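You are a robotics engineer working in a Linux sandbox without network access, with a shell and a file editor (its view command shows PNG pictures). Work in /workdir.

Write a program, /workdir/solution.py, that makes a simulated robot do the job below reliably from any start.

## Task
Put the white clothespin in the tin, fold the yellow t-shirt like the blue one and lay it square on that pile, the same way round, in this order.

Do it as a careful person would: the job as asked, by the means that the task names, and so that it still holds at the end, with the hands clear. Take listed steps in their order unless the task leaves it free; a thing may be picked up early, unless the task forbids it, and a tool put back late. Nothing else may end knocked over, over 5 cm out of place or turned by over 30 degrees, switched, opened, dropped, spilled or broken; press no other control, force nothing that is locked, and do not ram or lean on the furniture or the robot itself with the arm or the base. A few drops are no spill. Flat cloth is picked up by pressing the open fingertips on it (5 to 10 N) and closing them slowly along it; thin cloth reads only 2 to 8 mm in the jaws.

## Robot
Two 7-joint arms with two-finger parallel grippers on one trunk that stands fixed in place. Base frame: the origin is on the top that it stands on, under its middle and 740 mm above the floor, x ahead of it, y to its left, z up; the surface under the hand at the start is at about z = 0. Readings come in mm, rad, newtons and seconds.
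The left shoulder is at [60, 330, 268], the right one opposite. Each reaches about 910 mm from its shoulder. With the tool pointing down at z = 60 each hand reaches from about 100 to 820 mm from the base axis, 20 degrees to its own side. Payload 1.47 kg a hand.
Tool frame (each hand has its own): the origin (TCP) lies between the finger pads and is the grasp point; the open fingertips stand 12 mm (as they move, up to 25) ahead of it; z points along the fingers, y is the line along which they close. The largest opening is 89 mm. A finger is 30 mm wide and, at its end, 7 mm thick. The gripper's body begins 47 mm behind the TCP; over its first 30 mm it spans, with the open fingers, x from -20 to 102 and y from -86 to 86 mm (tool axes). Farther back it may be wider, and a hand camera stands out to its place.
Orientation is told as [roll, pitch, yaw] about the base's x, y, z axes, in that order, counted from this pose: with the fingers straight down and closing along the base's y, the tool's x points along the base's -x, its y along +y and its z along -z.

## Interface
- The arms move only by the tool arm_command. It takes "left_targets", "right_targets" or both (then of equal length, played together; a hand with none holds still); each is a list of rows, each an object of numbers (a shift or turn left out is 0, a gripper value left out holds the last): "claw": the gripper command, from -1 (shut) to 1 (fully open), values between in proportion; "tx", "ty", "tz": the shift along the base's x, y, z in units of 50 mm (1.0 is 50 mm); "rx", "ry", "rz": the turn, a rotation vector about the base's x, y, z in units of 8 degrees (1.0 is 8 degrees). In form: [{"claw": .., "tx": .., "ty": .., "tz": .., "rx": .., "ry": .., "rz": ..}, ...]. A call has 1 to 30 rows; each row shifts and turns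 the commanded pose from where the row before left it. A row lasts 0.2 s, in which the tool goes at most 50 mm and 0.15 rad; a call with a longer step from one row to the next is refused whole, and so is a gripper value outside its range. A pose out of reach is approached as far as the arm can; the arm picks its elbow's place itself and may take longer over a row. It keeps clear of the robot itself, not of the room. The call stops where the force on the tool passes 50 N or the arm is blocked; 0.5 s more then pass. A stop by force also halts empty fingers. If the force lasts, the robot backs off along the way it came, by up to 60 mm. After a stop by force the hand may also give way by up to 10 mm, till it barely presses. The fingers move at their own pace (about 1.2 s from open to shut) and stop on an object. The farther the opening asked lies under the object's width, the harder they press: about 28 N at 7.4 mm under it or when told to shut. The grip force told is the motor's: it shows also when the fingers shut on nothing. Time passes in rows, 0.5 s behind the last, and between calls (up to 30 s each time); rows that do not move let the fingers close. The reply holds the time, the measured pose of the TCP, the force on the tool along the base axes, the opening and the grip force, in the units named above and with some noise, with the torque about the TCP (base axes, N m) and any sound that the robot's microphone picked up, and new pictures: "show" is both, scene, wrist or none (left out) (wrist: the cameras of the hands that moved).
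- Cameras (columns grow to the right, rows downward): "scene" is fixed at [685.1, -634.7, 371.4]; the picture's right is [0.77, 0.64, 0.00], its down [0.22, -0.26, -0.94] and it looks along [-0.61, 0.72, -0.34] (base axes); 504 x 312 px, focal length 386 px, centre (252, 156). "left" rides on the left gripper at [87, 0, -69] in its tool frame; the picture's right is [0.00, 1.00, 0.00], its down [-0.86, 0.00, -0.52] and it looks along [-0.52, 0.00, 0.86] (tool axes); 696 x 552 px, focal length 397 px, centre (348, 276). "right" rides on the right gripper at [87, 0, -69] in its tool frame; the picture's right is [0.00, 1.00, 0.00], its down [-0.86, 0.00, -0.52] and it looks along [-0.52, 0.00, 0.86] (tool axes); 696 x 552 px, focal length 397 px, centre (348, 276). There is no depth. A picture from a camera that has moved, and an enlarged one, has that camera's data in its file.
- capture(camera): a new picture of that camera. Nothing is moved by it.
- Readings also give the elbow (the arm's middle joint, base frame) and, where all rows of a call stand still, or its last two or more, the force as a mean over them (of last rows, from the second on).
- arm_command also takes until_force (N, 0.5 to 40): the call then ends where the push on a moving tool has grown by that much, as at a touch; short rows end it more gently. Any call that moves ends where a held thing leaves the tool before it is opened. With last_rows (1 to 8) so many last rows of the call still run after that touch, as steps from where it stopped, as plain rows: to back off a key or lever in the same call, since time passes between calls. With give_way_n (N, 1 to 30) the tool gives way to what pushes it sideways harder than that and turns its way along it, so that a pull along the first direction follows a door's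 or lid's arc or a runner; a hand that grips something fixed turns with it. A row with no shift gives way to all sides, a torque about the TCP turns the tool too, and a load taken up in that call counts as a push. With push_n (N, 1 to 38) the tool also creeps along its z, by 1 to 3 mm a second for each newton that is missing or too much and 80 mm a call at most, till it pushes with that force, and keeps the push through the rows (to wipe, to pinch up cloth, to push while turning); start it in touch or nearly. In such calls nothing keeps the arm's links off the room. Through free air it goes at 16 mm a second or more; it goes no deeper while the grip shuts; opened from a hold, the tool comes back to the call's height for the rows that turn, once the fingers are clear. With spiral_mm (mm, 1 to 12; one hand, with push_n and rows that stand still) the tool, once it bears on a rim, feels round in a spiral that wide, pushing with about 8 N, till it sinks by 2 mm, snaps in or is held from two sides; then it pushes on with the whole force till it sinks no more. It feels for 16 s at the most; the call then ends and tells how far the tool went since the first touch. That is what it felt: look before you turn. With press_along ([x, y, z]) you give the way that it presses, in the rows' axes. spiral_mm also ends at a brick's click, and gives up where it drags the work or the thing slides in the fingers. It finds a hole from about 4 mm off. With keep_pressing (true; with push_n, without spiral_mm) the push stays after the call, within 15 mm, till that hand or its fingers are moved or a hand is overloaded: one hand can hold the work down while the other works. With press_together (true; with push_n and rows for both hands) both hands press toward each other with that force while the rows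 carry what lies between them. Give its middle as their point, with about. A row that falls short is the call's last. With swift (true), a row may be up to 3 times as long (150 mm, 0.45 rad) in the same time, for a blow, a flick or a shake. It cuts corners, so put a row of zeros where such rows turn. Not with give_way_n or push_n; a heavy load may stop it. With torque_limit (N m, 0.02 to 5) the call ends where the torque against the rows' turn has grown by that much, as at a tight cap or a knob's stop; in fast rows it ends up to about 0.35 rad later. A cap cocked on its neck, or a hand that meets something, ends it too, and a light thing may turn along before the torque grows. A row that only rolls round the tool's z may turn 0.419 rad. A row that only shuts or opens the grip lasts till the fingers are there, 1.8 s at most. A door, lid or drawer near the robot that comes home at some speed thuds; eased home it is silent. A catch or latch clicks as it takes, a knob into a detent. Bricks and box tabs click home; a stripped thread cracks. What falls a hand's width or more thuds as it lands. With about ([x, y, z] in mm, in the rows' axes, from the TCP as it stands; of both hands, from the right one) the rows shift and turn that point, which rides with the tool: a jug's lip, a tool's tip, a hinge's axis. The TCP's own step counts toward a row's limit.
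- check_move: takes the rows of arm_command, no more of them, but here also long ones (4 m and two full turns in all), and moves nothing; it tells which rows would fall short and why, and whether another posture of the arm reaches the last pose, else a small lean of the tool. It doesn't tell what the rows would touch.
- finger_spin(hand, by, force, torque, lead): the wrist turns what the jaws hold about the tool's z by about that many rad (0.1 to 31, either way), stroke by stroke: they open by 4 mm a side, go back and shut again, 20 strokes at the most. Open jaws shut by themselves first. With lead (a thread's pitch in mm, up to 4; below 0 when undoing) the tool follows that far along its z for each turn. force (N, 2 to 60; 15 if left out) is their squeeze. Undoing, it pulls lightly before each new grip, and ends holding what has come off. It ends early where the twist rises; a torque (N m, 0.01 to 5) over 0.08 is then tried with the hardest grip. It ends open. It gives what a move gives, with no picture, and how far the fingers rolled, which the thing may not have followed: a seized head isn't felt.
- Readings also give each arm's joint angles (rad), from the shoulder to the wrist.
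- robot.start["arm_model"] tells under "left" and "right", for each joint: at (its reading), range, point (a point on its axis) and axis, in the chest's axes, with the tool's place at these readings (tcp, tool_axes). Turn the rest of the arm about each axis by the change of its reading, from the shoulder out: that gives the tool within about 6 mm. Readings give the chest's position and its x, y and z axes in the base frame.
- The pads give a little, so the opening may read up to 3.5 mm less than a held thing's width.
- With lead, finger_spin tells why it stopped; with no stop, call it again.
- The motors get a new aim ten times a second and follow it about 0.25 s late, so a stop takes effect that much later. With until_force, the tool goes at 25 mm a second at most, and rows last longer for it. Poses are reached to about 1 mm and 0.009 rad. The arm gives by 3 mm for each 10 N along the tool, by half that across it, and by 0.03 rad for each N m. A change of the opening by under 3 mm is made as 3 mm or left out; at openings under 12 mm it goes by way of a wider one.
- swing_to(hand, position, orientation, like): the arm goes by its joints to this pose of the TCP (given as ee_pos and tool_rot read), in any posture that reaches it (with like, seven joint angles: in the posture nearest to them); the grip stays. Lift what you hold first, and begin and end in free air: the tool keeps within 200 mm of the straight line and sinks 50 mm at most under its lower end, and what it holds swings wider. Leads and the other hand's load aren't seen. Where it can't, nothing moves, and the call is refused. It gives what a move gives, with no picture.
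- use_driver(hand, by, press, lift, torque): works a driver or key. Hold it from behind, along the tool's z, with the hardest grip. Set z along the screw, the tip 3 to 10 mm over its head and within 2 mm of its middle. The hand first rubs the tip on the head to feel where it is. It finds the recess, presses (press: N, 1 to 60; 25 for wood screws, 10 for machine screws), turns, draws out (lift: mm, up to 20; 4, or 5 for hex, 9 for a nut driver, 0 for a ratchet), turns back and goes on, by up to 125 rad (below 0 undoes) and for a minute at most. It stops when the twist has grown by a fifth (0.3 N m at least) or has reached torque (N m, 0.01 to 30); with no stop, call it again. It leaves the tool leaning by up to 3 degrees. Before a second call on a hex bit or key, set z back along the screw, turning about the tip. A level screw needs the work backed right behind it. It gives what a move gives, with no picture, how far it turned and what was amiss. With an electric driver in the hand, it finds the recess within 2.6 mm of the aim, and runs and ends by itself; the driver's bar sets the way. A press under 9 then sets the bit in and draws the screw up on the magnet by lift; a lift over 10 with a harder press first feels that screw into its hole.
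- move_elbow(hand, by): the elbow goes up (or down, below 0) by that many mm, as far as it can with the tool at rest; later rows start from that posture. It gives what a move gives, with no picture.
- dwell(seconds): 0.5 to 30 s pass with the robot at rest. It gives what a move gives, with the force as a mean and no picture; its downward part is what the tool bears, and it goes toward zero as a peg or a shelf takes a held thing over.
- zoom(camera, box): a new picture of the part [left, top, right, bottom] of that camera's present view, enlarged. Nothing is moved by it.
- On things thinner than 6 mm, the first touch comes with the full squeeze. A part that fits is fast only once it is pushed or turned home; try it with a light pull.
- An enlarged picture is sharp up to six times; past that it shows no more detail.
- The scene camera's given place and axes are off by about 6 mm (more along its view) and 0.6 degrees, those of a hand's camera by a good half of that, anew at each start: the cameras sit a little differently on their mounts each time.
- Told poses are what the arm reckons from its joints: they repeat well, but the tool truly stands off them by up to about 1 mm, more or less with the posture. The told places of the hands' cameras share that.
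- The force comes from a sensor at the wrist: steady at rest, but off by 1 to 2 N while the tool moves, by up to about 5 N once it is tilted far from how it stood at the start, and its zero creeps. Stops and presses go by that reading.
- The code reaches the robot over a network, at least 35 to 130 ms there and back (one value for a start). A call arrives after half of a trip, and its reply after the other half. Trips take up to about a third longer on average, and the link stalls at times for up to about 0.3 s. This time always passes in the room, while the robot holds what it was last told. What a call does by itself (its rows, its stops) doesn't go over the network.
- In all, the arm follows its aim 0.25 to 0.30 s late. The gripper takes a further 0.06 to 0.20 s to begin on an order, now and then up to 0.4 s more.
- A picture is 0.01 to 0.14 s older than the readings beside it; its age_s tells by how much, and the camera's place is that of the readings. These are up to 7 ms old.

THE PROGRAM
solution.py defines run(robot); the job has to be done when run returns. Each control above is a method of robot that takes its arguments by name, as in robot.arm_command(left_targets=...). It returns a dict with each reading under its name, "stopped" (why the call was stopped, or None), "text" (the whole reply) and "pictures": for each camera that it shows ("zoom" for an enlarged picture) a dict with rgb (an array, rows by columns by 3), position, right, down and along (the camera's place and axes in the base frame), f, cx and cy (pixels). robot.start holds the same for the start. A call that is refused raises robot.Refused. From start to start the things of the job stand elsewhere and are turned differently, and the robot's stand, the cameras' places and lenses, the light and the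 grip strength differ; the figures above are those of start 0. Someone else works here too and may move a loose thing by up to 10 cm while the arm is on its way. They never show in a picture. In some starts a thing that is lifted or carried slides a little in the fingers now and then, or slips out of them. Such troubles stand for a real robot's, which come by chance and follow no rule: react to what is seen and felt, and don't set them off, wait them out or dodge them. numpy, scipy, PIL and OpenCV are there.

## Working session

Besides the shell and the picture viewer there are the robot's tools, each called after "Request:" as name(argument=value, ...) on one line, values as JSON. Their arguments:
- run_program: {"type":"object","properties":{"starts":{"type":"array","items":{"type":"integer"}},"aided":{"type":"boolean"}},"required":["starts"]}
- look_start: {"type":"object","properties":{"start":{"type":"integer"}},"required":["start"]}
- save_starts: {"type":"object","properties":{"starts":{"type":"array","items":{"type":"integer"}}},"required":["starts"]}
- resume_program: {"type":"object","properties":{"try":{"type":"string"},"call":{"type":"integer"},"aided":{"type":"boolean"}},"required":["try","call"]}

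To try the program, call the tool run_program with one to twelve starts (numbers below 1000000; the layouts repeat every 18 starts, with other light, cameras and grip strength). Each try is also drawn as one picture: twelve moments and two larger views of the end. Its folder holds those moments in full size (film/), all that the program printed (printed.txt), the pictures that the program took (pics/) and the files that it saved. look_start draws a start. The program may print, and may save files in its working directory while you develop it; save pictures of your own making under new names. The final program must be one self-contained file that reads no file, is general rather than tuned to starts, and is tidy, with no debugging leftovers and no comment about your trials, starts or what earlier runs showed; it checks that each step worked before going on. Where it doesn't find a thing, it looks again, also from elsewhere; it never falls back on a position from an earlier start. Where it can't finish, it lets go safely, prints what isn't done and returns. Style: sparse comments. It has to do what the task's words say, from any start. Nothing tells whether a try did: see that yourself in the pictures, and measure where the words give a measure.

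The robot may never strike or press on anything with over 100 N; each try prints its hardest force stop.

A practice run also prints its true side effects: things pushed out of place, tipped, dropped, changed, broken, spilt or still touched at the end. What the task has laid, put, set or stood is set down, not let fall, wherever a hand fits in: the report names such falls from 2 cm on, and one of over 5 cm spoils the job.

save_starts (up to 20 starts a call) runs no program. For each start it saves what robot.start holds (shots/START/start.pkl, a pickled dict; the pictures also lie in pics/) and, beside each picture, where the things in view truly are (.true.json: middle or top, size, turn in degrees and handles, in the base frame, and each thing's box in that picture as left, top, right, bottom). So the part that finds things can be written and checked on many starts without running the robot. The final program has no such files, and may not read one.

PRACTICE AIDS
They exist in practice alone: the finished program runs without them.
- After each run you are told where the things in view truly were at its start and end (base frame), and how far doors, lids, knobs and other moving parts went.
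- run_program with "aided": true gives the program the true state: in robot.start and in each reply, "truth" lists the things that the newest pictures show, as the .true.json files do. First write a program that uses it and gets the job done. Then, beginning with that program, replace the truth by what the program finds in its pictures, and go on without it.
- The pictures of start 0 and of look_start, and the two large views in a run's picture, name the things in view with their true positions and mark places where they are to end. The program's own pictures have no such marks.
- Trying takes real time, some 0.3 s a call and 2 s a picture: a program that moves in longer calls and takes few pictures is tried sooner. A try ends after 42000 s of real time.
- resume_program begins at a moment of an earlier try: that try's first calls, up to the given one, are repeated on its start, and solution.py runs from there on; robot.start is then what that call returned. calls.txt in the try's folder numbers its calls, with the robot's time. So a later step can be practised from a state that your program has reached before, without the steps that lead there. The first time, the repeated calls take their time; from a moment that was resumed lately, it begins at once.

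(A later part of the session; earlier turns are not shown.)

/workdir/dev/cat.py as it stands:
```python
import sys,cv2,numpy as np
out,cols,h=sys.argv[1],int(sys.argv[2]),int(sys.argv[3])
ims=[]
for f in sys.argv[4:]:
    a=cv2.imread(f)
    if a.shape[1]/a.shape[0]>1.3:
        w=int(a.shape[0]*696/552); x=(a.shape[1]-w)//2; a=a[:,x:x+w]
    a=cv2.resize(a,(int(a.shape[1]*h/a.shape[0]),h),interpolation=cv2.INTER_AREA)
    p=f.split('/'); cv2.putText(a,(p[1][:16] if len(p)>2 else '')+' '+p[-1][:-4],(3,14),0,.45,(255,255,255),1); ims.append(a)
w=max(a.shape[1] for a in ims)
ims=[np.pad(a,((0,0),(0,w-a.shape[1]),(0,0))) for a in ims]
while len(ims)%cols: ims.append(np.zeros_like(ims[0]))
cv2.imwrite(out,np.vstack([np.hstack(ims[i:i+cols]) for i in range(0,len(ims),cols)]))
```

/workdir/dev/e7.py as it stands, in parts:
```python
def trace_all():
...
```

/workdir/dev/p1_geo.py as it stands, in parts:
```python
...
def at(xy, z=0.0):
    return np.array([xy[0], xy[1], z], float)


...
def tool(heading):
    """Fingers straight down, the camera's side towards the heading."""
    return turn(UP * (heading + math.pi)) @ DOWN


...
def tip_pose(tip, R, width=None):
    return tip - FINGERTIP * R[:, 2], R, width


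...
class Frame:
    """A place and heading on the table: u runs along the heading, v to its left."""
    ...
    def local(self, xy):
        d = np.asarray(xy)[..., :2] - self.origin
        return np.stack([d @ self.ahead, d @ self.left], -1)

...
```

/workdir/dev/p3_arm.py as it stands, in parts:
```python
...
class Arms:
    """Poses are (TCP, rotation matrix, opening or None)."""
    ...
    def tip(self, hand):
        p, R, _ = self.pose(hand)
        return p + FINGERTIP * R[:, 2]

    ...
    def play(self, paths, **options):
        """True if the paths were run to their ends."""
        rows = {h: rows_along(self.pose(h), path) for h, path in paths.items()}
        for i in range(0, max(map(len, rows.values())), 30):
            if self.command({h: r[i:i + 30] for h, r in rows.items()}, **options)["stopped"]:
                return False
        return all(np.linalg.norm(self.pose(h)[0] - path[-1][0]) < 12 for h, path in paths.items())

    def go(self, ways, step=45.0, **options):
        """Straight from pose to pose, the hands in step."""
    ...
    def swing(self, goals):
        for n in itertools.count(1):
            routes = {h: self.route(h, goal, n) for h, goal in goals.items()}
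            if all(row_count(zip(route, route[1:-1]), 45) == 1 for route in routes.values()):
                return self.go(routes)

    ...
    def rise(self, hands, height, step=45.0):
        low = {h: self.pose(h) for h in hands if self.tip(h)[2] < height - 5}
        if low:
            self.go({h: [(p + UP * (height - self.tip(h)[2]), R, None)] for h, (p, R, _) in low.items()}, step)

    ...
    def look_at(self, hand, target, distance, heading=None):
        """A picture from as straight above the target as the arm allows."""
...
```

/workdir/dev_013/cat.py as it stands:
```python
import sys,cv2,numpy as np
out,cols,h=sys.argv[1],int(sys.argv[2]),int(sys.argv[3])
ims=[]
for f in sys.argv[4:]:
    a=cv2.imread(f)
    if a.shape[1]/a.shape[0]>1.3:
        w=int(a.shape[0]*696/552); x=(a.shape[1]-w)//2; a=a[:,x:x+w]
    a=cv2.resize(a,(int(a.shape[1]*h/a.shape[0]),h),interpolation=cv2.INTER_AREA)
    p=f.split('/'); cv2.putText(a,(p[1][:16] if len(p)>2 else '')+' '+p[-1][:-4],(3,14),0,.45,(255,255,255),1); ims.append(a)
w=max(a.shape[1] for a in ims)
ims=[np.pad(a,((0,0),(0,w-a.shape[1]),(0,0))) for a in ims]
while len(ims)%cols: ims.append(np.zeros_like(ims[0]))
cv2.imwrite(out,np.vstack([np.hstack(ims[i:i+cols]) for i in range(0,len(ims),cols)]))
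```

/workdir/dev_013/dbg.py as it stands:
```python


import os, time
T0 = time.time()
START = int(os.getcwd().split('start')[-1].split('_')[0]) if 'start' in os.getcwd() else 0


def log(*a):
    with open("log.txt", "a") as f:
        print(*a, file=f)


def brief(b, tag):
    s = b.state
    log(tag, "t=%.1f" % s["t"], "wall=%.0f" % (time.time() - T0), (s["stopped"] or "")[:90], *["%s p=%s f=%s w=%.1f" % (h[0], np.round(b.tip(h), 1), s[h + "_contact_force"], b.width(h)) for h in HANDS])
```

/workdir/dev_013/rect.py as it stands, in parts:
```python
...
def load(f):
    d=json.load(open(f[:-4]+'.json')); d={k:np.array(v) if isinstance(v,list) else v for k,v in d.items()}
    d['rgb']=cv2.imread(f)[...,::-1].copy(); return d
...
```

```bash
cd /workdir; grep -hE "JOB|GOOD|  no|SHORT" runs/016_start{7,25,43,61}/log.txt | cut -c1-330
```

```text
JOB left [116, -228, 18] True
  no 3 heading -164 skew 0.00 pitch 0.30 roll 0.12 
  GOOD 0:(-162 s0.00 p0.45 r0.00) 2:(-162 s0.00 p0.60 r0.00) 4:(-165 s0.00 p0.45 r0.12) 5:(-162 s0.00 p0.75 r0.00) 9:(-148 s0.25 p0.45 r0.00) 13:(-167 s0.00 p0.60 r0.12) 18:(-148 s0.25 p0.60 r0.00) 27:(-168 s0.00 p0.75 r0.12)
JOB right [116, -228, 18] True
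  no 3 heading -164 skew 0.00 pitch 0.30 roll 0.12 
  GOOD 0:(-162 s0.00 p0.45 r0.00) 2:(-162 s0.00 p0.60 r0.00) 4:(-165 s0.00 p0.45 r0.12) 5:(-162 s0.00 p0.75 r0.00) 14:(-167 s0.00 p0.60 r0.12) 20:(-150 s0.25 p0.30 r0.12) 21:(-148 s0.25 p0.60 r0.00) 29:(-168 s0.00 p0.75 r0.12)
JOB left [93, -205, 4] True
  no 0 heading -176 skew 0.00 pitch 0.45 roll 0.00  row 10 (row 10: the arm would meet the other arm; short by 4.0 mm and 0.0 rad; another posture of the arm reaches the last pose)
  no 3 heading -178 skew 0.00 pitch 0.30 roll 0.12 
  GOOD 1:(-176 s0.00 p0.60 r0.00) 4:(-179 s0.00 p0.45 r0.12) 5:(-176 s0.00 p0.75 r0.00) 11:(-162 s0.25 p0.30 r0.00) 15:(179 s0.00 p0.60 r0.12) 17:(180 s0.00 p0.30 r0.25) 18:(-178 s0.00 p0.15 r0.25) 22:(-164 s0.25 p0.30 r0.12)
   SHORT None rip_force: 0.0 | right_joint angles: [1.164, -0.162, 0.374, 2.562, 0.192, 0.391, -0.204] | right_elbow: [42.8, -322.1, 565.1] | right hand out of reach, approached as far as the arm can: row 22 (row 22: the arm would meet the other arm; short by 25.0 mm and 0.0 rad) | right joints allow a turn about the tool's z of
JOB right [54, 165, -71] True
  no 0 heading 109 skew 0.00 pitch 0.00 roll 0.00 : row 10, 11 (row 10: the arm would meet the other arm; short by 62.0 mm and 0.0 rad; no clear posture reaches the last pose from here; it does with the tool turned by [0.12
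  no 3 heading 123 skew 0.25 pitch 0.00 roll 0.00 : row 10, 11 (row 10: the arm would meet the other arm; short by 64.0 mm and 0.0 rad; no clear posture reaches the last pose from here; it does with the tool turned by [0.05
  GOOD 6:(109 s0.00 p0.15 r0.00) 9:(-71 s0.00 p-0.15 r0.00) 12:(123 s0.25 p0.15 r0.00) 22:(109 s0.00 p0.30 r0.00) 24:(95 s-0.25 p0.15 r0.00) 26:(-57 s0.25 p-0.15 r0.00) 27:(109 s0.00 p0.00 r0.25) 29:(-71 s0.00 p0.00 r0.25)
JOB left [54, 165, -71] True
  no 0 heading -71 skew 0.00 pitch 0.00 roll 0.00  row 10, 11 (row 10: the arm would meet the robot's body; short by 80.0 mm and 0.0 rad; another posture of the arm reaches the last pose)
  no 3 heading -57 skew 0.25 pitch 0.00 roll 0.00  row 10, 11 (row 10: the arm would meet the robot's body; short by 81.0 mm and 0.0 rad; another posture of the arm reaches the last pose)
  GOOD 9:(-71 s0.00 p-0.15 r0.00) 21:(-57 s0.25 p-0.15 r0.00) 22:(-57 s0.25 p0.00 r0.12) 27:(109 s0.00 p0.30 r0.00) 33:(138 s0.50 p0.15 r0.00) 35:(-85 s-0.25 p-0.15 r0.00) 39:(-85 s-0.25 p0.00 r0.25) 41:(-100 s-0.50 p0.00 r0.25)
JOB left [45, 98, -93] True
  no 0 heading -93 skew 0.00 pitch 0.15 roll 0.00  row 11 (row 11: the arm would meet the robot's body; short by 59.0 mm and 0.0 rad; another posture of the arm reaches the last pose)
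  no 3 heading 87 skew 0.00 pitch -0.15 roll 0.00  row 11 (row 11: the arm would meet the robot's body; short by 61.0 mm and 0.0 rad; another posture of the arm reaches the last pose)
  GOOD 2:(-92 s0.00 p0.15 r0.12) 4:(-91 s0.00 p0.15 r0.25) 13:(-93 s0.00 p0.00 r0.12) 16:(-93 s0.00 p0.00 r0.25) 18:(-78 s0.25 p0.15 r0.12) 22:(-77 s0.25 p0.15 r0.25) 24:(-106 s-0.25 p0.15 r0.12) 26:(-103 s-0.25 p0.30 r0.25)
JOB left [65, -178, -2] True
  no 0 heading 178 skew 0.00 pitch 0.45 roll 0.00 
  no 3 heading 178 skew 0.00 pitch 0.60 roll 0.00 
  GOOD 4:(176 s0.00 p0.30 r0.12) 9:(177 s0.00 p0.15 r0.12) 13:(175 s0.00 p0.45 r0.12) 14:(178 s0.00 p0.75 r0.00) 17:(-168 s0.25 p0.30 r0.00) 18:(-168 s0.25 p0.45 r0.00) 19:(-3 s0.00 p-0.15 r0.12) 22:(-4 s0.00 p-0.30 r0.12)
JOB left [73, -89, 149] True
  GOOD 0:(149 s0.00 p0.30 r0.00) 1:(149 s0.00 p0.45 r0.00) 2:(149 s0.00 p0.60 r0.00) 3:(-31 s0.00 p-0.30 r0.00) 4:(149 s0.00 p0.15 r0.00) 5:(135 s-0.25 p0.30 r0.00) 6:(149 s0.00 p0.75 r0.00) 7:(151 s0.00 p0.30 r0.12)
```

```bash
cd /workdir; tail -24 runs/013_start63/calls.txt | tr '\n' ';'; echo; grep -v "   T" runs/013_start63/log.txt | tail -22 | cut -c1-130; cat runs/013_start63/pics/$(ls runs/013_start63/pics | tail -2 | head -1) | head -c 300
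```

```text
78 135.5 s arm_command;79 136.5 s arm_command;80 139.3 s arm_command;81 139.3 s check_move;82 140.4 s arm_command;83 143.6 s arm_command;84 143.7 s capture;85 143.8 s check_move;86 146.2 s arm_command;87 146.2 s capture;88 147.6 s arm_command;89 148.8 s arm_command;90 150.0 s arm_command;91 151.2 s arm_command;92 153.7 s arm_command;93 155.6 s arm_command;94 158.6 s arm_command;95 160.9 s arm_command;96 162.5 s arm_command;97 163.5 s arm_command;98 163.5 s check_move;99 164.3 s arm_command;100 166.0 s arm_command;101 166.0 s capture;
139.3 w2489   r [350, -396, 306] f=[-0.6, -0.2, 0.1] w=88.3
140.4 w2494   l [320, 34, 130] f=[-0.3, -0.1, 0.0] w=34.9
143.6 w2502   l [488, 342, 283] f=[-0.2, 0.4, -0.2] w=88.8
   find_pile Cloth(F(417,314,15) 215x173 v -89..89)
   find_blue F(520,344,0)
146.2 w2511   l [414, -14, 260] f=[-0.3, 0.1, 0.0] w=88.8
   see_cloth Cloth(F(340,-27,11) 231x175 v -92..94)
147.6 w2517   l [434, 65, 123] f=[0.2, -0.1, -0.1] w=54.0
148.8 w2529   l [432, 65, 12] f=[-0.2, 0.1, 0.1] w=54.0
150.0 w2569 ['push_n']  l [433, 62, 3] f=[-0.6, 0.9, 2.5] w=54.0
151.2 w2618 ['push_n']  l [434, 62, 3] f=[-2.4, 2.9, 9.1] w=54.7
153.7 w2766 ['push_n']  l [440, 40, 7] f=[0.5, 0.8, 8.8] w=7.6
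   pinch .
155.6 w2857   l [431, 60, 110] f=[-0.2, 0.1, -0.7] w=7.1
158.6 w2983   l [533, 274, 115] f=[0.2, 0.0, -0.6] w=7.1
160.9 w3068   l [498, 398, 62] f=[-0.1, -0.4, -0.2] w=7.1
162.5 w3106   l [491, 429, 62] f=[0.1, 0.1, -0.2] w=69.6
163.5 w3109   l [491, 428, 122] f=[-0.1, 0.0, -0.7] w=69.6
164.3 w3111   l [490, 428, 130] f=[0.0, 0.1, -0.2] w=69.6
166.0 w3116   l [490, 333, 302] f=[-0.3, 0.0, -0.2] w=88.3
   see_cloth Cloth(F(412,319,14) 229x182 v -94..103)
DONE
{"position": [537.6, 346.2, 420.2], "right": [0.2635, -0.9647, 0.0028], "down": [-0.9477, -0.2583, 0.1875], "along": [-0.1802, -0.0521, -0.9823], "f": 397.3, "cx": 348.0, "cy": 276.0, "age_s": 0.02}
```

```bash
cd /workdir; cat > dev/e10run.py <<'E'


def run(robot):
    import json
    trace_all()
    arms = Arms(robot)
    X = json.load(open('/workdir/dev/x.json'))
    log(X)
    F = Frame(X['pile'][:2], math.radians(X['pile'][2])); hand = 'left'
    u, v0 = F.local(arms.tip(hand))
    R0 = arms.pose(hand)[1]

    def pose(v, z, w=None, du=0, R=R0):
        return tip_pose(at(F(u + du, v), z), R, w)

    def report(tag):
        r = robot.zoom(camera='scene', box=X['box'])
        arms.look_at(hand, at(F(107, 0), 60), 360, F.heading)
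        for t in arms.state['truth']:
            if 'yellow' in t['name']: log('RES', tag, 'top', t['top_z'], [(*F.local(np.array(c)).round().astype(int).tolist(), int(c[2])) for c in t['corners']])
            if 'blue t' in t['name']: log('RES   blue', t['centre'], t['yaw'])

    for step in X['steps']:
        k = step[0]
        if k == 'let':
            arms.play({hand: [pose(v0 + (w - 11) / 2, step[1], w) for w in np.linspace(11, 70, 6)[1:]]})
            arms.rise([hand], 130)
        elif k == 'go':
            arms.go({hand: [pose(v0 + dv, z, w) for dv, z, w in step[1]]}, step=step[2])
        elif k == 'pat':
            _, du, v, w, turn_by, force = step
            R = tool(F.heading + turn_by)
            arms.swing({hand: pose(v, 110, w, du, R)})
            arms.go({hand: [pose(v, 85, w, du, R)]})
            arms.go({hand: [pose(v, 45, w, du, R)]}, step=5, until_force=force)
            arms.rise([hand], 110, 20)
        elif k == 'stroke':
            _, du, va, vb, z, w, turn_by = step
            R = tool(F.heading + turn_by)
            arms.swing({hand: pose(va, 110, w, du, R)})
            arms.go({hand: [pose(va, z, w, du, R), pose(vb, z, w, du, R), pose(vb + 15, 110, w, du, R)]}, step=12)
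        elif k == 'look':
            arms.rise([hand], 130)
            report(step[1])
E
cat > dev/x.json <<'E'
{"pile": [417,314,15], "box": [330,110,504,220], "steps": [["let",62],["look","let"],["pat",0,60,60,1.57,5],["look","pat"],["stroke",0,20,100,60,60,1.57],["look","stroke"]]}
E
python3 - <<'E'
import json,numpy as np
c=json.load(open('/workdir/runs/013_start63/pics/000_scene.json'))
P=np.array([522,342,50])-np.array(c['position']); z=P@c['along']; print(c['cx']+c['f']*(P@c['right'])/z,c['cy']+c['f']*(P@c['down'])/z,c['f']*190/z)
E
cat dev/p1_geo.py dev/p2_vis.py dev/p3_arm.py dev/p4_pin.py dev/dbg.py dev/e7.py dev/e10run.py > solution.py
```

```text
412.90373341358463 135.43517439872926 82.36493760505984
```

```bash
cd /workdir; sed -i 's/\[330,110,504,220\]/[333,85,493,185]/' dev/x.json
```

```text
(no output)
```

Request:
resume_program(try="013_start63", call=95, aided=true)

```text
start 63: the program ran to its end; ended at 193 s after 22 calls; force stops 0; side effects: none; picture: runs/017_start63/film.png
truly, at the start (base frame, mm): white clothespin middle [333.0, -267.0, 8.0], turned -17.0 degrees; tin top [316.0, 323.0, 4.0], turned -84.0 degrees; yellow t-shirt middle [416.0, -39.0, 2.0], its own corners (two of the hem, then the upper outer ends) [[166.0, 98.0, 2.0], [206.0, -233.0, 2.0], [561.0, -276.0, 3.0], [499.0, 225.0, 3.0]], the middle of its top edge [617.0, -15.0, 2.0], 100% lying open; folded blue t-shirt middle [522.0, 342.0, 31.0], turned -75.0 degrees; pink clothespin middle [341.0, 335.0, 12.0], turned -81.0 degrees; red tin middle [316.0, 323.0, 18.0], turned -84.0 degrees; folded green t-shirt middle [520.0, 352.0, 10.0], turned -78.0 degrees; spout cup middle [235.0, -378.0, 14.0], turned -90.0 degrees; drinking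 disc middle [375.0, -443.0, 11.0], turned -90.0 degrees
truly, at the end (base frame, mm): white clothespin middle [309.0, 324.0, 12.0], turned -84.0 degrees; tin top [316.0, 323.0, 4.0], turned -84.0 degrees; yellow t-shirt middle [509.0, 348.0, 54.0], its own corners (two of the hem, then the upper outer ends) [[593.0, 413.0, 47.0], [612.0, 339.0, 53.0], [560.0, 320.0, 53.0], [536.0, 381.0, 61.0]], the middle of its top edge [617.0, 377.0, 43.0], 28% lying open; folded blue t-shirt middle [522.0, 342.0, 31.0], turned -76.0 degrees; folded green t-shirt middle [520.0, 352.0, 10.0], turned -78.0 degrees; drinking disc middle [375.0, -443.0, 11.0], turned -90.0 degrees; spout cup middle [235.0, -378.0, 14.0], turned -90.0 degrees; pink clothespin middle [343.0, 336.0, 12.0], turned -80.0 degrees; pump cover middle [220.0, -452.0, 15.0], turned -90.0 degrees; red tin middle [316.0, 323.0, 18.0], turned -84.0 degrees; pump motor middle [225.0, -515.0, 11.0], turned -90.0 degrees; fountain bowl middle [310.0, -650.0, 30.0], turned -90.0 degrees
```

```bash
cd /workdir; d=$(ls -d runs/017*); cut -c1-170 $d/log.txt; ls $d/pics; python3 dev/cat.py out/a.png 3 330 $d/pics/*zoom*.png $(ls $d/pics/*_left.png | grep -v 000_)
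```

```text
{'pile': [417, 314, 15], 'box': [333, 85, 493, 185], 'steps': [['let', 62], ['look', 'let'], ['pat', 0, 60, 60, 1.57, 5], ['look', 'pat'], ['stroke', 0, 20, 100, 60, 60, 
162.5 w2520   l [491, 427, 62] f=[-0.6, -0.2, -0.5] w=69.6
163.6 w2524   l [491, 427, 131] f=[0.0, -0.1, -0.2] w=69.6
166.2 w2533   l [489, 333, 301] f=[-0.4, 0.2, -0.1] w=88.3
RES let top 85.0 [(-4, -79, 56), (208, -75, 73), (192, 103, 54), (5, 94, 50)]
RES   blue [522.0, 342.0, 31.0] -76.0
170.3 w2543   l [498, 397, 110] f=[-0.2, 0.0, 0.0] w=59.6
171.1 w2546   l [499, 397, 85] f=[-0.1, -0.3, -0.3] w=59.6
173.8 w2599 ['until_force'] stopped in row 9 (left hand): the force on the tool changed by as much as was as l [499, 398, 49] f=[-0.8, -0.1, 2.6] w=59.6
175.2 w2619   l [498, 398, 109] f=[-0.2, 0.1, -0.2] w=59.6
176.0 w2621   l [497, 398, 130] f=[-0.2, 0.2, -0.4] w=59.6
180.1 w2629   l [489, 333, 302] f=[-0.2, -0.1, -0.3] w=88.3
RES pat top 74.0 [(-4, -79, 55), (208, -75, 73), (195, 103, 55), (4, 93, 50)]
RES   blue [522.0, 342.0, 31.0] -76.0
184.1 w2638   l [508, 359, 109] f=[-0.2, 0.1, -0.2] w=59.6
188.3 w2689   l [484, 451, 110] f=[-0.1, -0.2, -0.4] w=59.6
189.0 w2691   l [483, 450, 130] f=[-0.1, 0.1, -0.2] w=59.6
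193.1 w2699   l [489, 333, 302] f=[-0.3, 0.3, -0.3] w=88.3
RES stroke top 74.0 [(-3, -76, 65), (207, -70, 62), (194, 105, 45), (3, 93, 48)]
RES   blue [522.0, 342.0, 31.0] -76.0
121_zoom.json
121_zoom.png
125_left.json
125_left.png
132_zoom.json
132_zoom.png
135_left.json
135_left.png
140_zoom.json
140_zoom.png
143_left.json
143_left.png
```

View /workdir/out/a.png

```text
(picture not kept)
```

```bash
cd /workdir; cat > dev/x.json <<'E'
{"pile": [417,314,15], "box": [333,85,493,185], "steps": [["let",62],["pat",0,55,85,1.57,6],["look","pat1"],["pat",-75,0,85,0,6],["look","fold"],["pat",0,-45,85,1.57,6],["pat",60,0,85,0,6],["look","all"]]}
E
tail -3 solution.py
```

```text
        elif k == 'look':
            arms.rise([hand], 130)
            report(step[1])
```

Request:
resume_program(try="013_start63", call=95, aided=true)

```text
start 63: the program ran to its end; ended at 205 s after 33 calls; force stops 0; side effects: none; picture: runs/018_start63/film.png
truly, at the start (base frame, mm): white clothespin middle [333.0, -267.0, 8.0], turned -17.0 degrees; tin top [316.0, 323.0, 4.0], turned -84.0 degrees; yellow t-shirt middle [416.0, -39.0, 2.0], its own corners (two of the hem, then the upper outer ends) [[166.0, 98.0, 2.0], [206.0, -233.0, 2.0], [561.0, -276.0, 3.0], [499.0, 225.0, 3.0]], the middle of its top edge [617.0, -15.0, 2.0], 100% lying open; folded blue t-shirt middle [522.0, 342.0, 31.0], turned -75.0 degrees; pink clothespin middle [341.0, 335.0, 12.0], turned -81.0 degrees; red tin middle [316.0, 323.0, 18.0], turned -84.0 degrees; folded green t-shirt middle [520.0, 352.0, 10.0], turned -78.0 degrees; spout cup middle [235.0, -378.0, 14.0], turned -90.0 degrees; drinking disc middle [375.0, -443.0, 11.0], turned -90.0 degrees
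truly, at the end (base frame, mm): white clothespin middle [309.0, 324.0, 12.0], turned -84.0 degrees; tin top [316.0, 323.0, 4.0], turned -84.0 degrees; yellow t-shirt middle [510.0, 346.0, 54.0], its own corners (two of the hem, then the upper outer ends) [[594.0, 411.0, 45.0], [612.0, 337.0, 53.0], [560.0, 319.0, 52.0], [537.0, 380.0, 63.0]], the middle of its top edge [619.0, 371.0, 43.0], 28% lying open; folded blue t-shirt middle [522.0, 342.0, 31.0], turned -76.0 degrees; folded green t-shirt middle [520.0, 352.0, 10.0], turned -78.0 degrees; drinking disc middle [375.0, -443.0, 11.0], turned -90.0 degrees; spout cup middle [235.0, -378.0, 14.0], turned -90.0 degrees; pink clothespin middle [343.0, 336.0, 12.0], turned -80.0 degrees; pump cover middle [220.0, -452.0, 15.0], turned -90.0 degrees; red tin middle [316.0, 323.0, 18.0], turned -84.0 degrees; pump motor middle [225.0, -515.0, 11.0], turned -90.0 degrees; fountain bowl middle [310.0, -650.0, 30.0], turned -90.0 degrees
```

```bash
cd /workdir; d=$(ls -d runs/018*); grep -E "RES|until" $d/log.txt | cut -c1-170; python3 dev/cat.py out/a.png 3 330 $d/pics/*zoom*.png $(ls $d/pics/*_left.png | grep -v 000_)
```

```text
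170.2 w300 ['until_force']  l [500, 393, 45] f=[-0.3, -0.1, 0.5] w=84.8
RES pat1 top 75.0 [(-4, -79, 56), (207, -76, 73), (196, 102, 54), (4, 93, 49)]
RES   blue [522.0, 342.0, 31.0] -76.0
181.2 w431 ['until_force']  l [441, 320, 45] f=[0.0, 0.1, 0.4] w=84.8
RES fold top 75.0 [(-4, -79, 55), (207, -76, 73), (196, 102, 54), (3, 93, 49)]
RES   blue [522.0, 342.0, 31.0] -76.0
192.2 w546 ['until_force']  l [527, 296, 45] f=[-0.4, -0.2, 0.5] w=84.8
200.1 w649 ['until_force']  l [572, 355, 45] f=[-0.3, 0.1, 0.4] w=84.4
RES all top 75.0 [(-4, -79, 55), (207, -76, 73), (197, 101, 54), (3, 93, 49)]
RES   blue [522.0, 342.0, 31.0] -76.0
```

View /workdir/out/a.png

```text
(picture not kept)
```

```bash
cd /workdir; cat > dev/x.json <<'E'
{"pile": [417,314,15], "box": [333,85,493,185], "steps": [["let",62],["pat",0,58,24,0,4],["look","pat1"],["pat",-35,58,24,0,4],["pat",35,58,24,0,4],["look","pat3"]]}
E
for d in runs/00[6-9]*; do echo $d $(grep -E "^shut|^clos|^pinch" $d/log.txt | grep -oE "w=[0-9.]+" | tr '\n' ' ' | cut -c1-150); done; grep -v "   T" runs/013_start67/log.txt | sed -n '/450x178/,/find_pile/p' | cut -c1-140
```

```text
runs/006_start0 w=4.0 w=4.0 w=4.0 w=4.9 w=7.6 w=7.2 w=4.9 w=88.4
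runs/006_start1 w=4.4 w=4.0 w=3.6 w=4.0 w=8.0 w=7.6 w=13.6 w=88.8
runs/006_start12 w=3.5 w=3.8 w=4.5 w=2.4 w=8.0 w=7.7 w=11.9 w=88.5
runs/006_start13 w=3.6 w=3.9 w=3.9 w=3.6 w=8.7 w=8.1 w=11.7 w=88.8
runs/006_start2 w=3.9 w=3.9 w=4.8 w=3.9 w=4.5 w=6.7 w=10.9 w=88.5
runs/006_start3 w=3.6 w=4.1 w=4.3 w=4.1 w=6.7 w=7.2 w=4.3 w=88.8
runs/006_start4 w=3.6 w=4.0 w=4.4 w=4.0 w=7.2 w=7.2 w=13.6 w=88.8
runs/006_start5 w=3.6 w=4.4 w=3.6 w=4.0 w=7.6 w=6.4 w=4.8 w=88.8
runs/006_start6 w=3.1 w=3.8 w=4.5 w=3.1 w=8.4 w=8.0 w=13.6 w=88.9
runs/006_start7 w=4.0 w=4.5 w=4.0 w=4.5 w=8.0 w=7.5 w=5.2 w=88.8
runs/006_start8 w=3.2 w=4.0 w=3.6 w=3.6 w=5.2 w=7.2 w=7.6 w=88.8
runs/006_start9 w=4.1 w=4.1 w=4.1 w=4.1 w=7.1 w=6.8 w=6.8 w=88.4
runs/007_start4 w=5.2 w=88.8
runs/008_start4 w=4.8 w=88.8
runs/009_start4 w=7.2 w=88.8
   see_cloth Cloth(F(190,-15,6) 450x178 v -92..90)
119.6 w1793   l [401, 70, 118] f=[-0.2, 0.3, 0.0] w=67.5 r [413, -59, 117] f=[-0.2, -0.4, -0.1] w=67.9
120.8 w1806   l [400, 70, 8] f=[-0.2, 0.3, -0.2] w=67.5 r [414, -58, 9] f=[-0.2, -0.6, 0.3] w=67.9
121.9 w1847 ['push_n']  l [400, 71, 0] f=[-0.1, 0.6, 0.4] w=67.5 r [413, -58, 0] f=[-0.5, -0.2, 1.1] w=67.9
123.1 w1892 ['push_n']  l [401, 70, -3] f=[-0.9, 1.9, 7.0] w=68.2 r [414, -58, -2] f=[-1.5, -0.9, 5.5] w=68.2
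126.5 w2055 ['push_n']  l [402, 69, 3] f=[-0.2, 0.5, 8.1] w=6.3 r [415, -56, 4] f=[-0.3, -0.3, 8.1] w=7.7
   pinch .
129.6 w2197   l [403, 69, 5] f=[-0.2, 0.2, -0.1] w=67.5 r [415, -56, 5] f=[-0.1, -0.5, -0.1] w=67.9
130.6 w2228   l [400, 71, 54] f=[0.0, 0.6, -0.6] w=67.5 r [414, -57, 56] f=[-0.3, -0.1, -0.1] w=67.9
131.6 w2232   l [401, 70, 119] f=[-0.1, 0.4, -0.6] w=75.6 r [413, -58, 118] f=[0.5, -0.7, 0.0] w=75.9
133.0 w2251   l [401, 70, 8] f=[-0.1, 0.5, -0.1] w=75.6 r [413, -57, 8] f=[-0.2, -0.5, -0.3] w=75.9
134.2 w2291 ['push_n']  l [401, 71, -2] f=[-0.3, 0.4, 0.2] w=75.6 r [413, -57, -2] f=[-0.2, -0.7, 1.1] w=75.9
135.4 w2340 ['push_n']  l [402, 70, -5] f=[-0.7, 2.0, 7.9] w=76.6 r [414, -57, -4] f=[-1.7, -0.4, 6.8] w=76.6
143.4 w2839 ['push_n']  l [403, 69, 3] f=[0.3, -0.4, 7.0] w=6.3 r [416, -56, 4] f=[0.7, -0.7, 7.5] w=7.7
   pinch .
146.5 w2973   l [403, 69, 3] f=[-0.2, 0.1, -0.1] w=75.2 r [416, -56, 5] f=[-0.1, -0.4, -0.1] w=75.6
147.5 w2997   l [401, 70, 57] f=[-0.3, 0.5, -0.2] w=75.2 r [412, -58, 55] f=[-0.3, -0.5, -0.5] w=75.6
148.7 w3001   l [401, 71, 118] f=[-0.1, 0.5, -0.2] w=84.3 r [414, -57, 118] f=[-0.3, -0.7, -0.1] w=83.6
150.6 w3027   l [401, 70, 8] f=[0.0, 0.5, 0.4] w=84.3 r [413, -58, 8] f=[-0.4, -0.7, 0.1] w=83.6
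151.8 w3052 ['push_n']  l [400, 70, -3] f=[-0.5, 0.6, 0.3] w=84.3 r [414, -57, -3] f=[-0.4, -0.7, 0.4] w=83.6
153.7 w3099 ['push_n']  l [403, 69, -7] f=[-0.7, 1.7, 9.7] w=83.6 r [414, -57, -7] f=[-0.8, -2.4, 8.5] w=85.0
161.6 w3370 ['push_n']  l [404, 69, 3] f=[0.5, 1.4, 10.3] w=6.3 r [415, -55, 4] f=[-0.3, -1.3, 8.7] w=7.7
   pinch .
166.4 w3848   l [368, 70, 9] f=[0.6, -1.1, 2.7] w=5.9 r [383, -64, 10] f=[1.0, 1.1, 3.9] w=7.7
169.4 w4168   l [367, 71, 9] f=[-0.5, 0.3, 0.7] w=35.3 r [383, -64, 10] f=[-0.3, -0.2, 0.6] w=34.6
170.8 w4262   l [336, 66, 61] f=[-0.1, 0.4, -0.1] w=35.3 r [347, -66, 59] f=[-0.5, -0.4, 0.2] w=34.6
171.7 w4276   r [348, -66, 130] f=[0.2, -0.4, -0.1] w=34.6
174.7 w4286   r [350, -397, 305] f=[0.0, -0.4, -0.1] w=88.9
175.7 w4292   l [336, 66, 130] f=[0.5, 0.6, -0.1] w=35.3
178.9 w4306   l [465, 460, 284] f=[-0.6, 0.0, -0.7] w=88.9
   find_pile Cloth(F(391,439,11) 214x174 v -89..90)
```

Request:
resume_program(try="013_start63", call=95, aided=true)

```text
start 63: the program ran to its end; ended at 192 s after 24 calls; force stops 0; side effects: none; picture: runs/019_start63/film.png
truly, at the start (base frame, mm): white clothespin middle [333.0, -267.0, 8.0], turned -17.0 degrees; tin top [316.0, 323.0, 4.0], turned -84.0 degrees; yellow t-shirt middle [416.0, -39.0, 2.0], its own corners (two of the hem, then the upper outer ends) [[166.0, 98.0, 2.0], [206.0, -233.0, 2.0], [561.0, -276.0, 3.0], [499.0, 225.0, 3.0]], the middle of its top edge [617.0, -15.0, 2.0], 100% lying open; folded blue t-shirt middle [522.0, 342.0, 31.0], turned -75.0 degrees; pink clothespin middle [341.0, 335.0, 12.0], turned -81.0 degrees; red tin middle [316.0, 323.0, 18.0], turned -84.0 degrees; folded green t-shirt middle [520.0, 352.0, 10.0], turned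 -78.0 degrees; spout cup middle [235.0, -378.0, 14.0], turned -90.0 degrees; drinking disc middle [375.0, -443.0, 11.0], turned -90.0 degrees
truly, at the end (base frame, mm): white clothespin middle [309.0, 324.0, 12.0], turned -84.0 degrees; tin top [316.0, 323.0, 4.0], turned -84.0 degrees; yellow t-shirt middle [510.0, 347.0, 53.0], its own corners (two of the hem, then the upper outer ends) [[594.0, 411.0, 45.0], [612.0, 337.0, 53.0], [560.0, 319.0, 52.0], [538.0, 381.0, 58.0]], the middle of its top edge [619.0, 372.0, 43.0], 28% lying open; folded blue t-shirt middle [522.0, 342.0, 31.0], turned -75.0 degrees; folded green t-shirt middle [520.0, 352.0, 10.0], turned -78.0 degrees; drinking disc middle [375.0, -443.0, 11.0], turned -90.0 degrees; spout cup middle [235.0, -378.0, 14.0], turned -90.0 degrees; pink clothespin middle [343.0, 336.0, 12.0], turned -80.0 degrees; pump cover middle [220.0, -452.0, 15.0], turned -90.0 degrees; red tin middle [316.0, 323.0, 18.0], turned -84.0 degrees; pump motor middle [225.0, -515.0, 11.0], turned -90.0 degrees; fountain bowl middle [310.0, -650.0, 30.0], turned -90.0 degrees
```

```bash
cd /workdir; d=$(ls -d runs/019*); grep -E "RES|until" $d/log.txt | cut -c1-170; python3 dev/cat.py out/a.png 4 300 $d/pics/*zoom*.png $(ls $d/pics/*_left.png | grep -v 000_)
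```

```text
169.3 w200 ['until_force'] stopped in row 9 (left hand): the force on the tool changed by as much as was as l [499, 396, 53] f=[0.0, 0.1, 2.2] w=23.9
RES pat1 top 75.0 [(-4, -78, 57), (208, -75, 73), (195, 103, 54), (4, 94, 50)]
RES   blue [522.0, 342.0, 31.0] -75.0
180.7 w320 ['until_force'] stopped in row 9 (left hand): the force on the tool changed by as much as was as l [466, 387, 52] f=[-0.9, -0.1, 2.4] w=23.9
187.0 w399 ['until_force'] stopped in row 9 (left hand): the force on the tool changed by as much as was as l [534, 405, 52] f=[-0.6, -0.3, 2.4] w=23.9
RES pat3 top 74.0 [(-4, -78, 57), (208, -74, 73), (197, 102, 55), (4, 93, 49)]
RES   blue [522.0, 342.0, 31.0] -75.0
```

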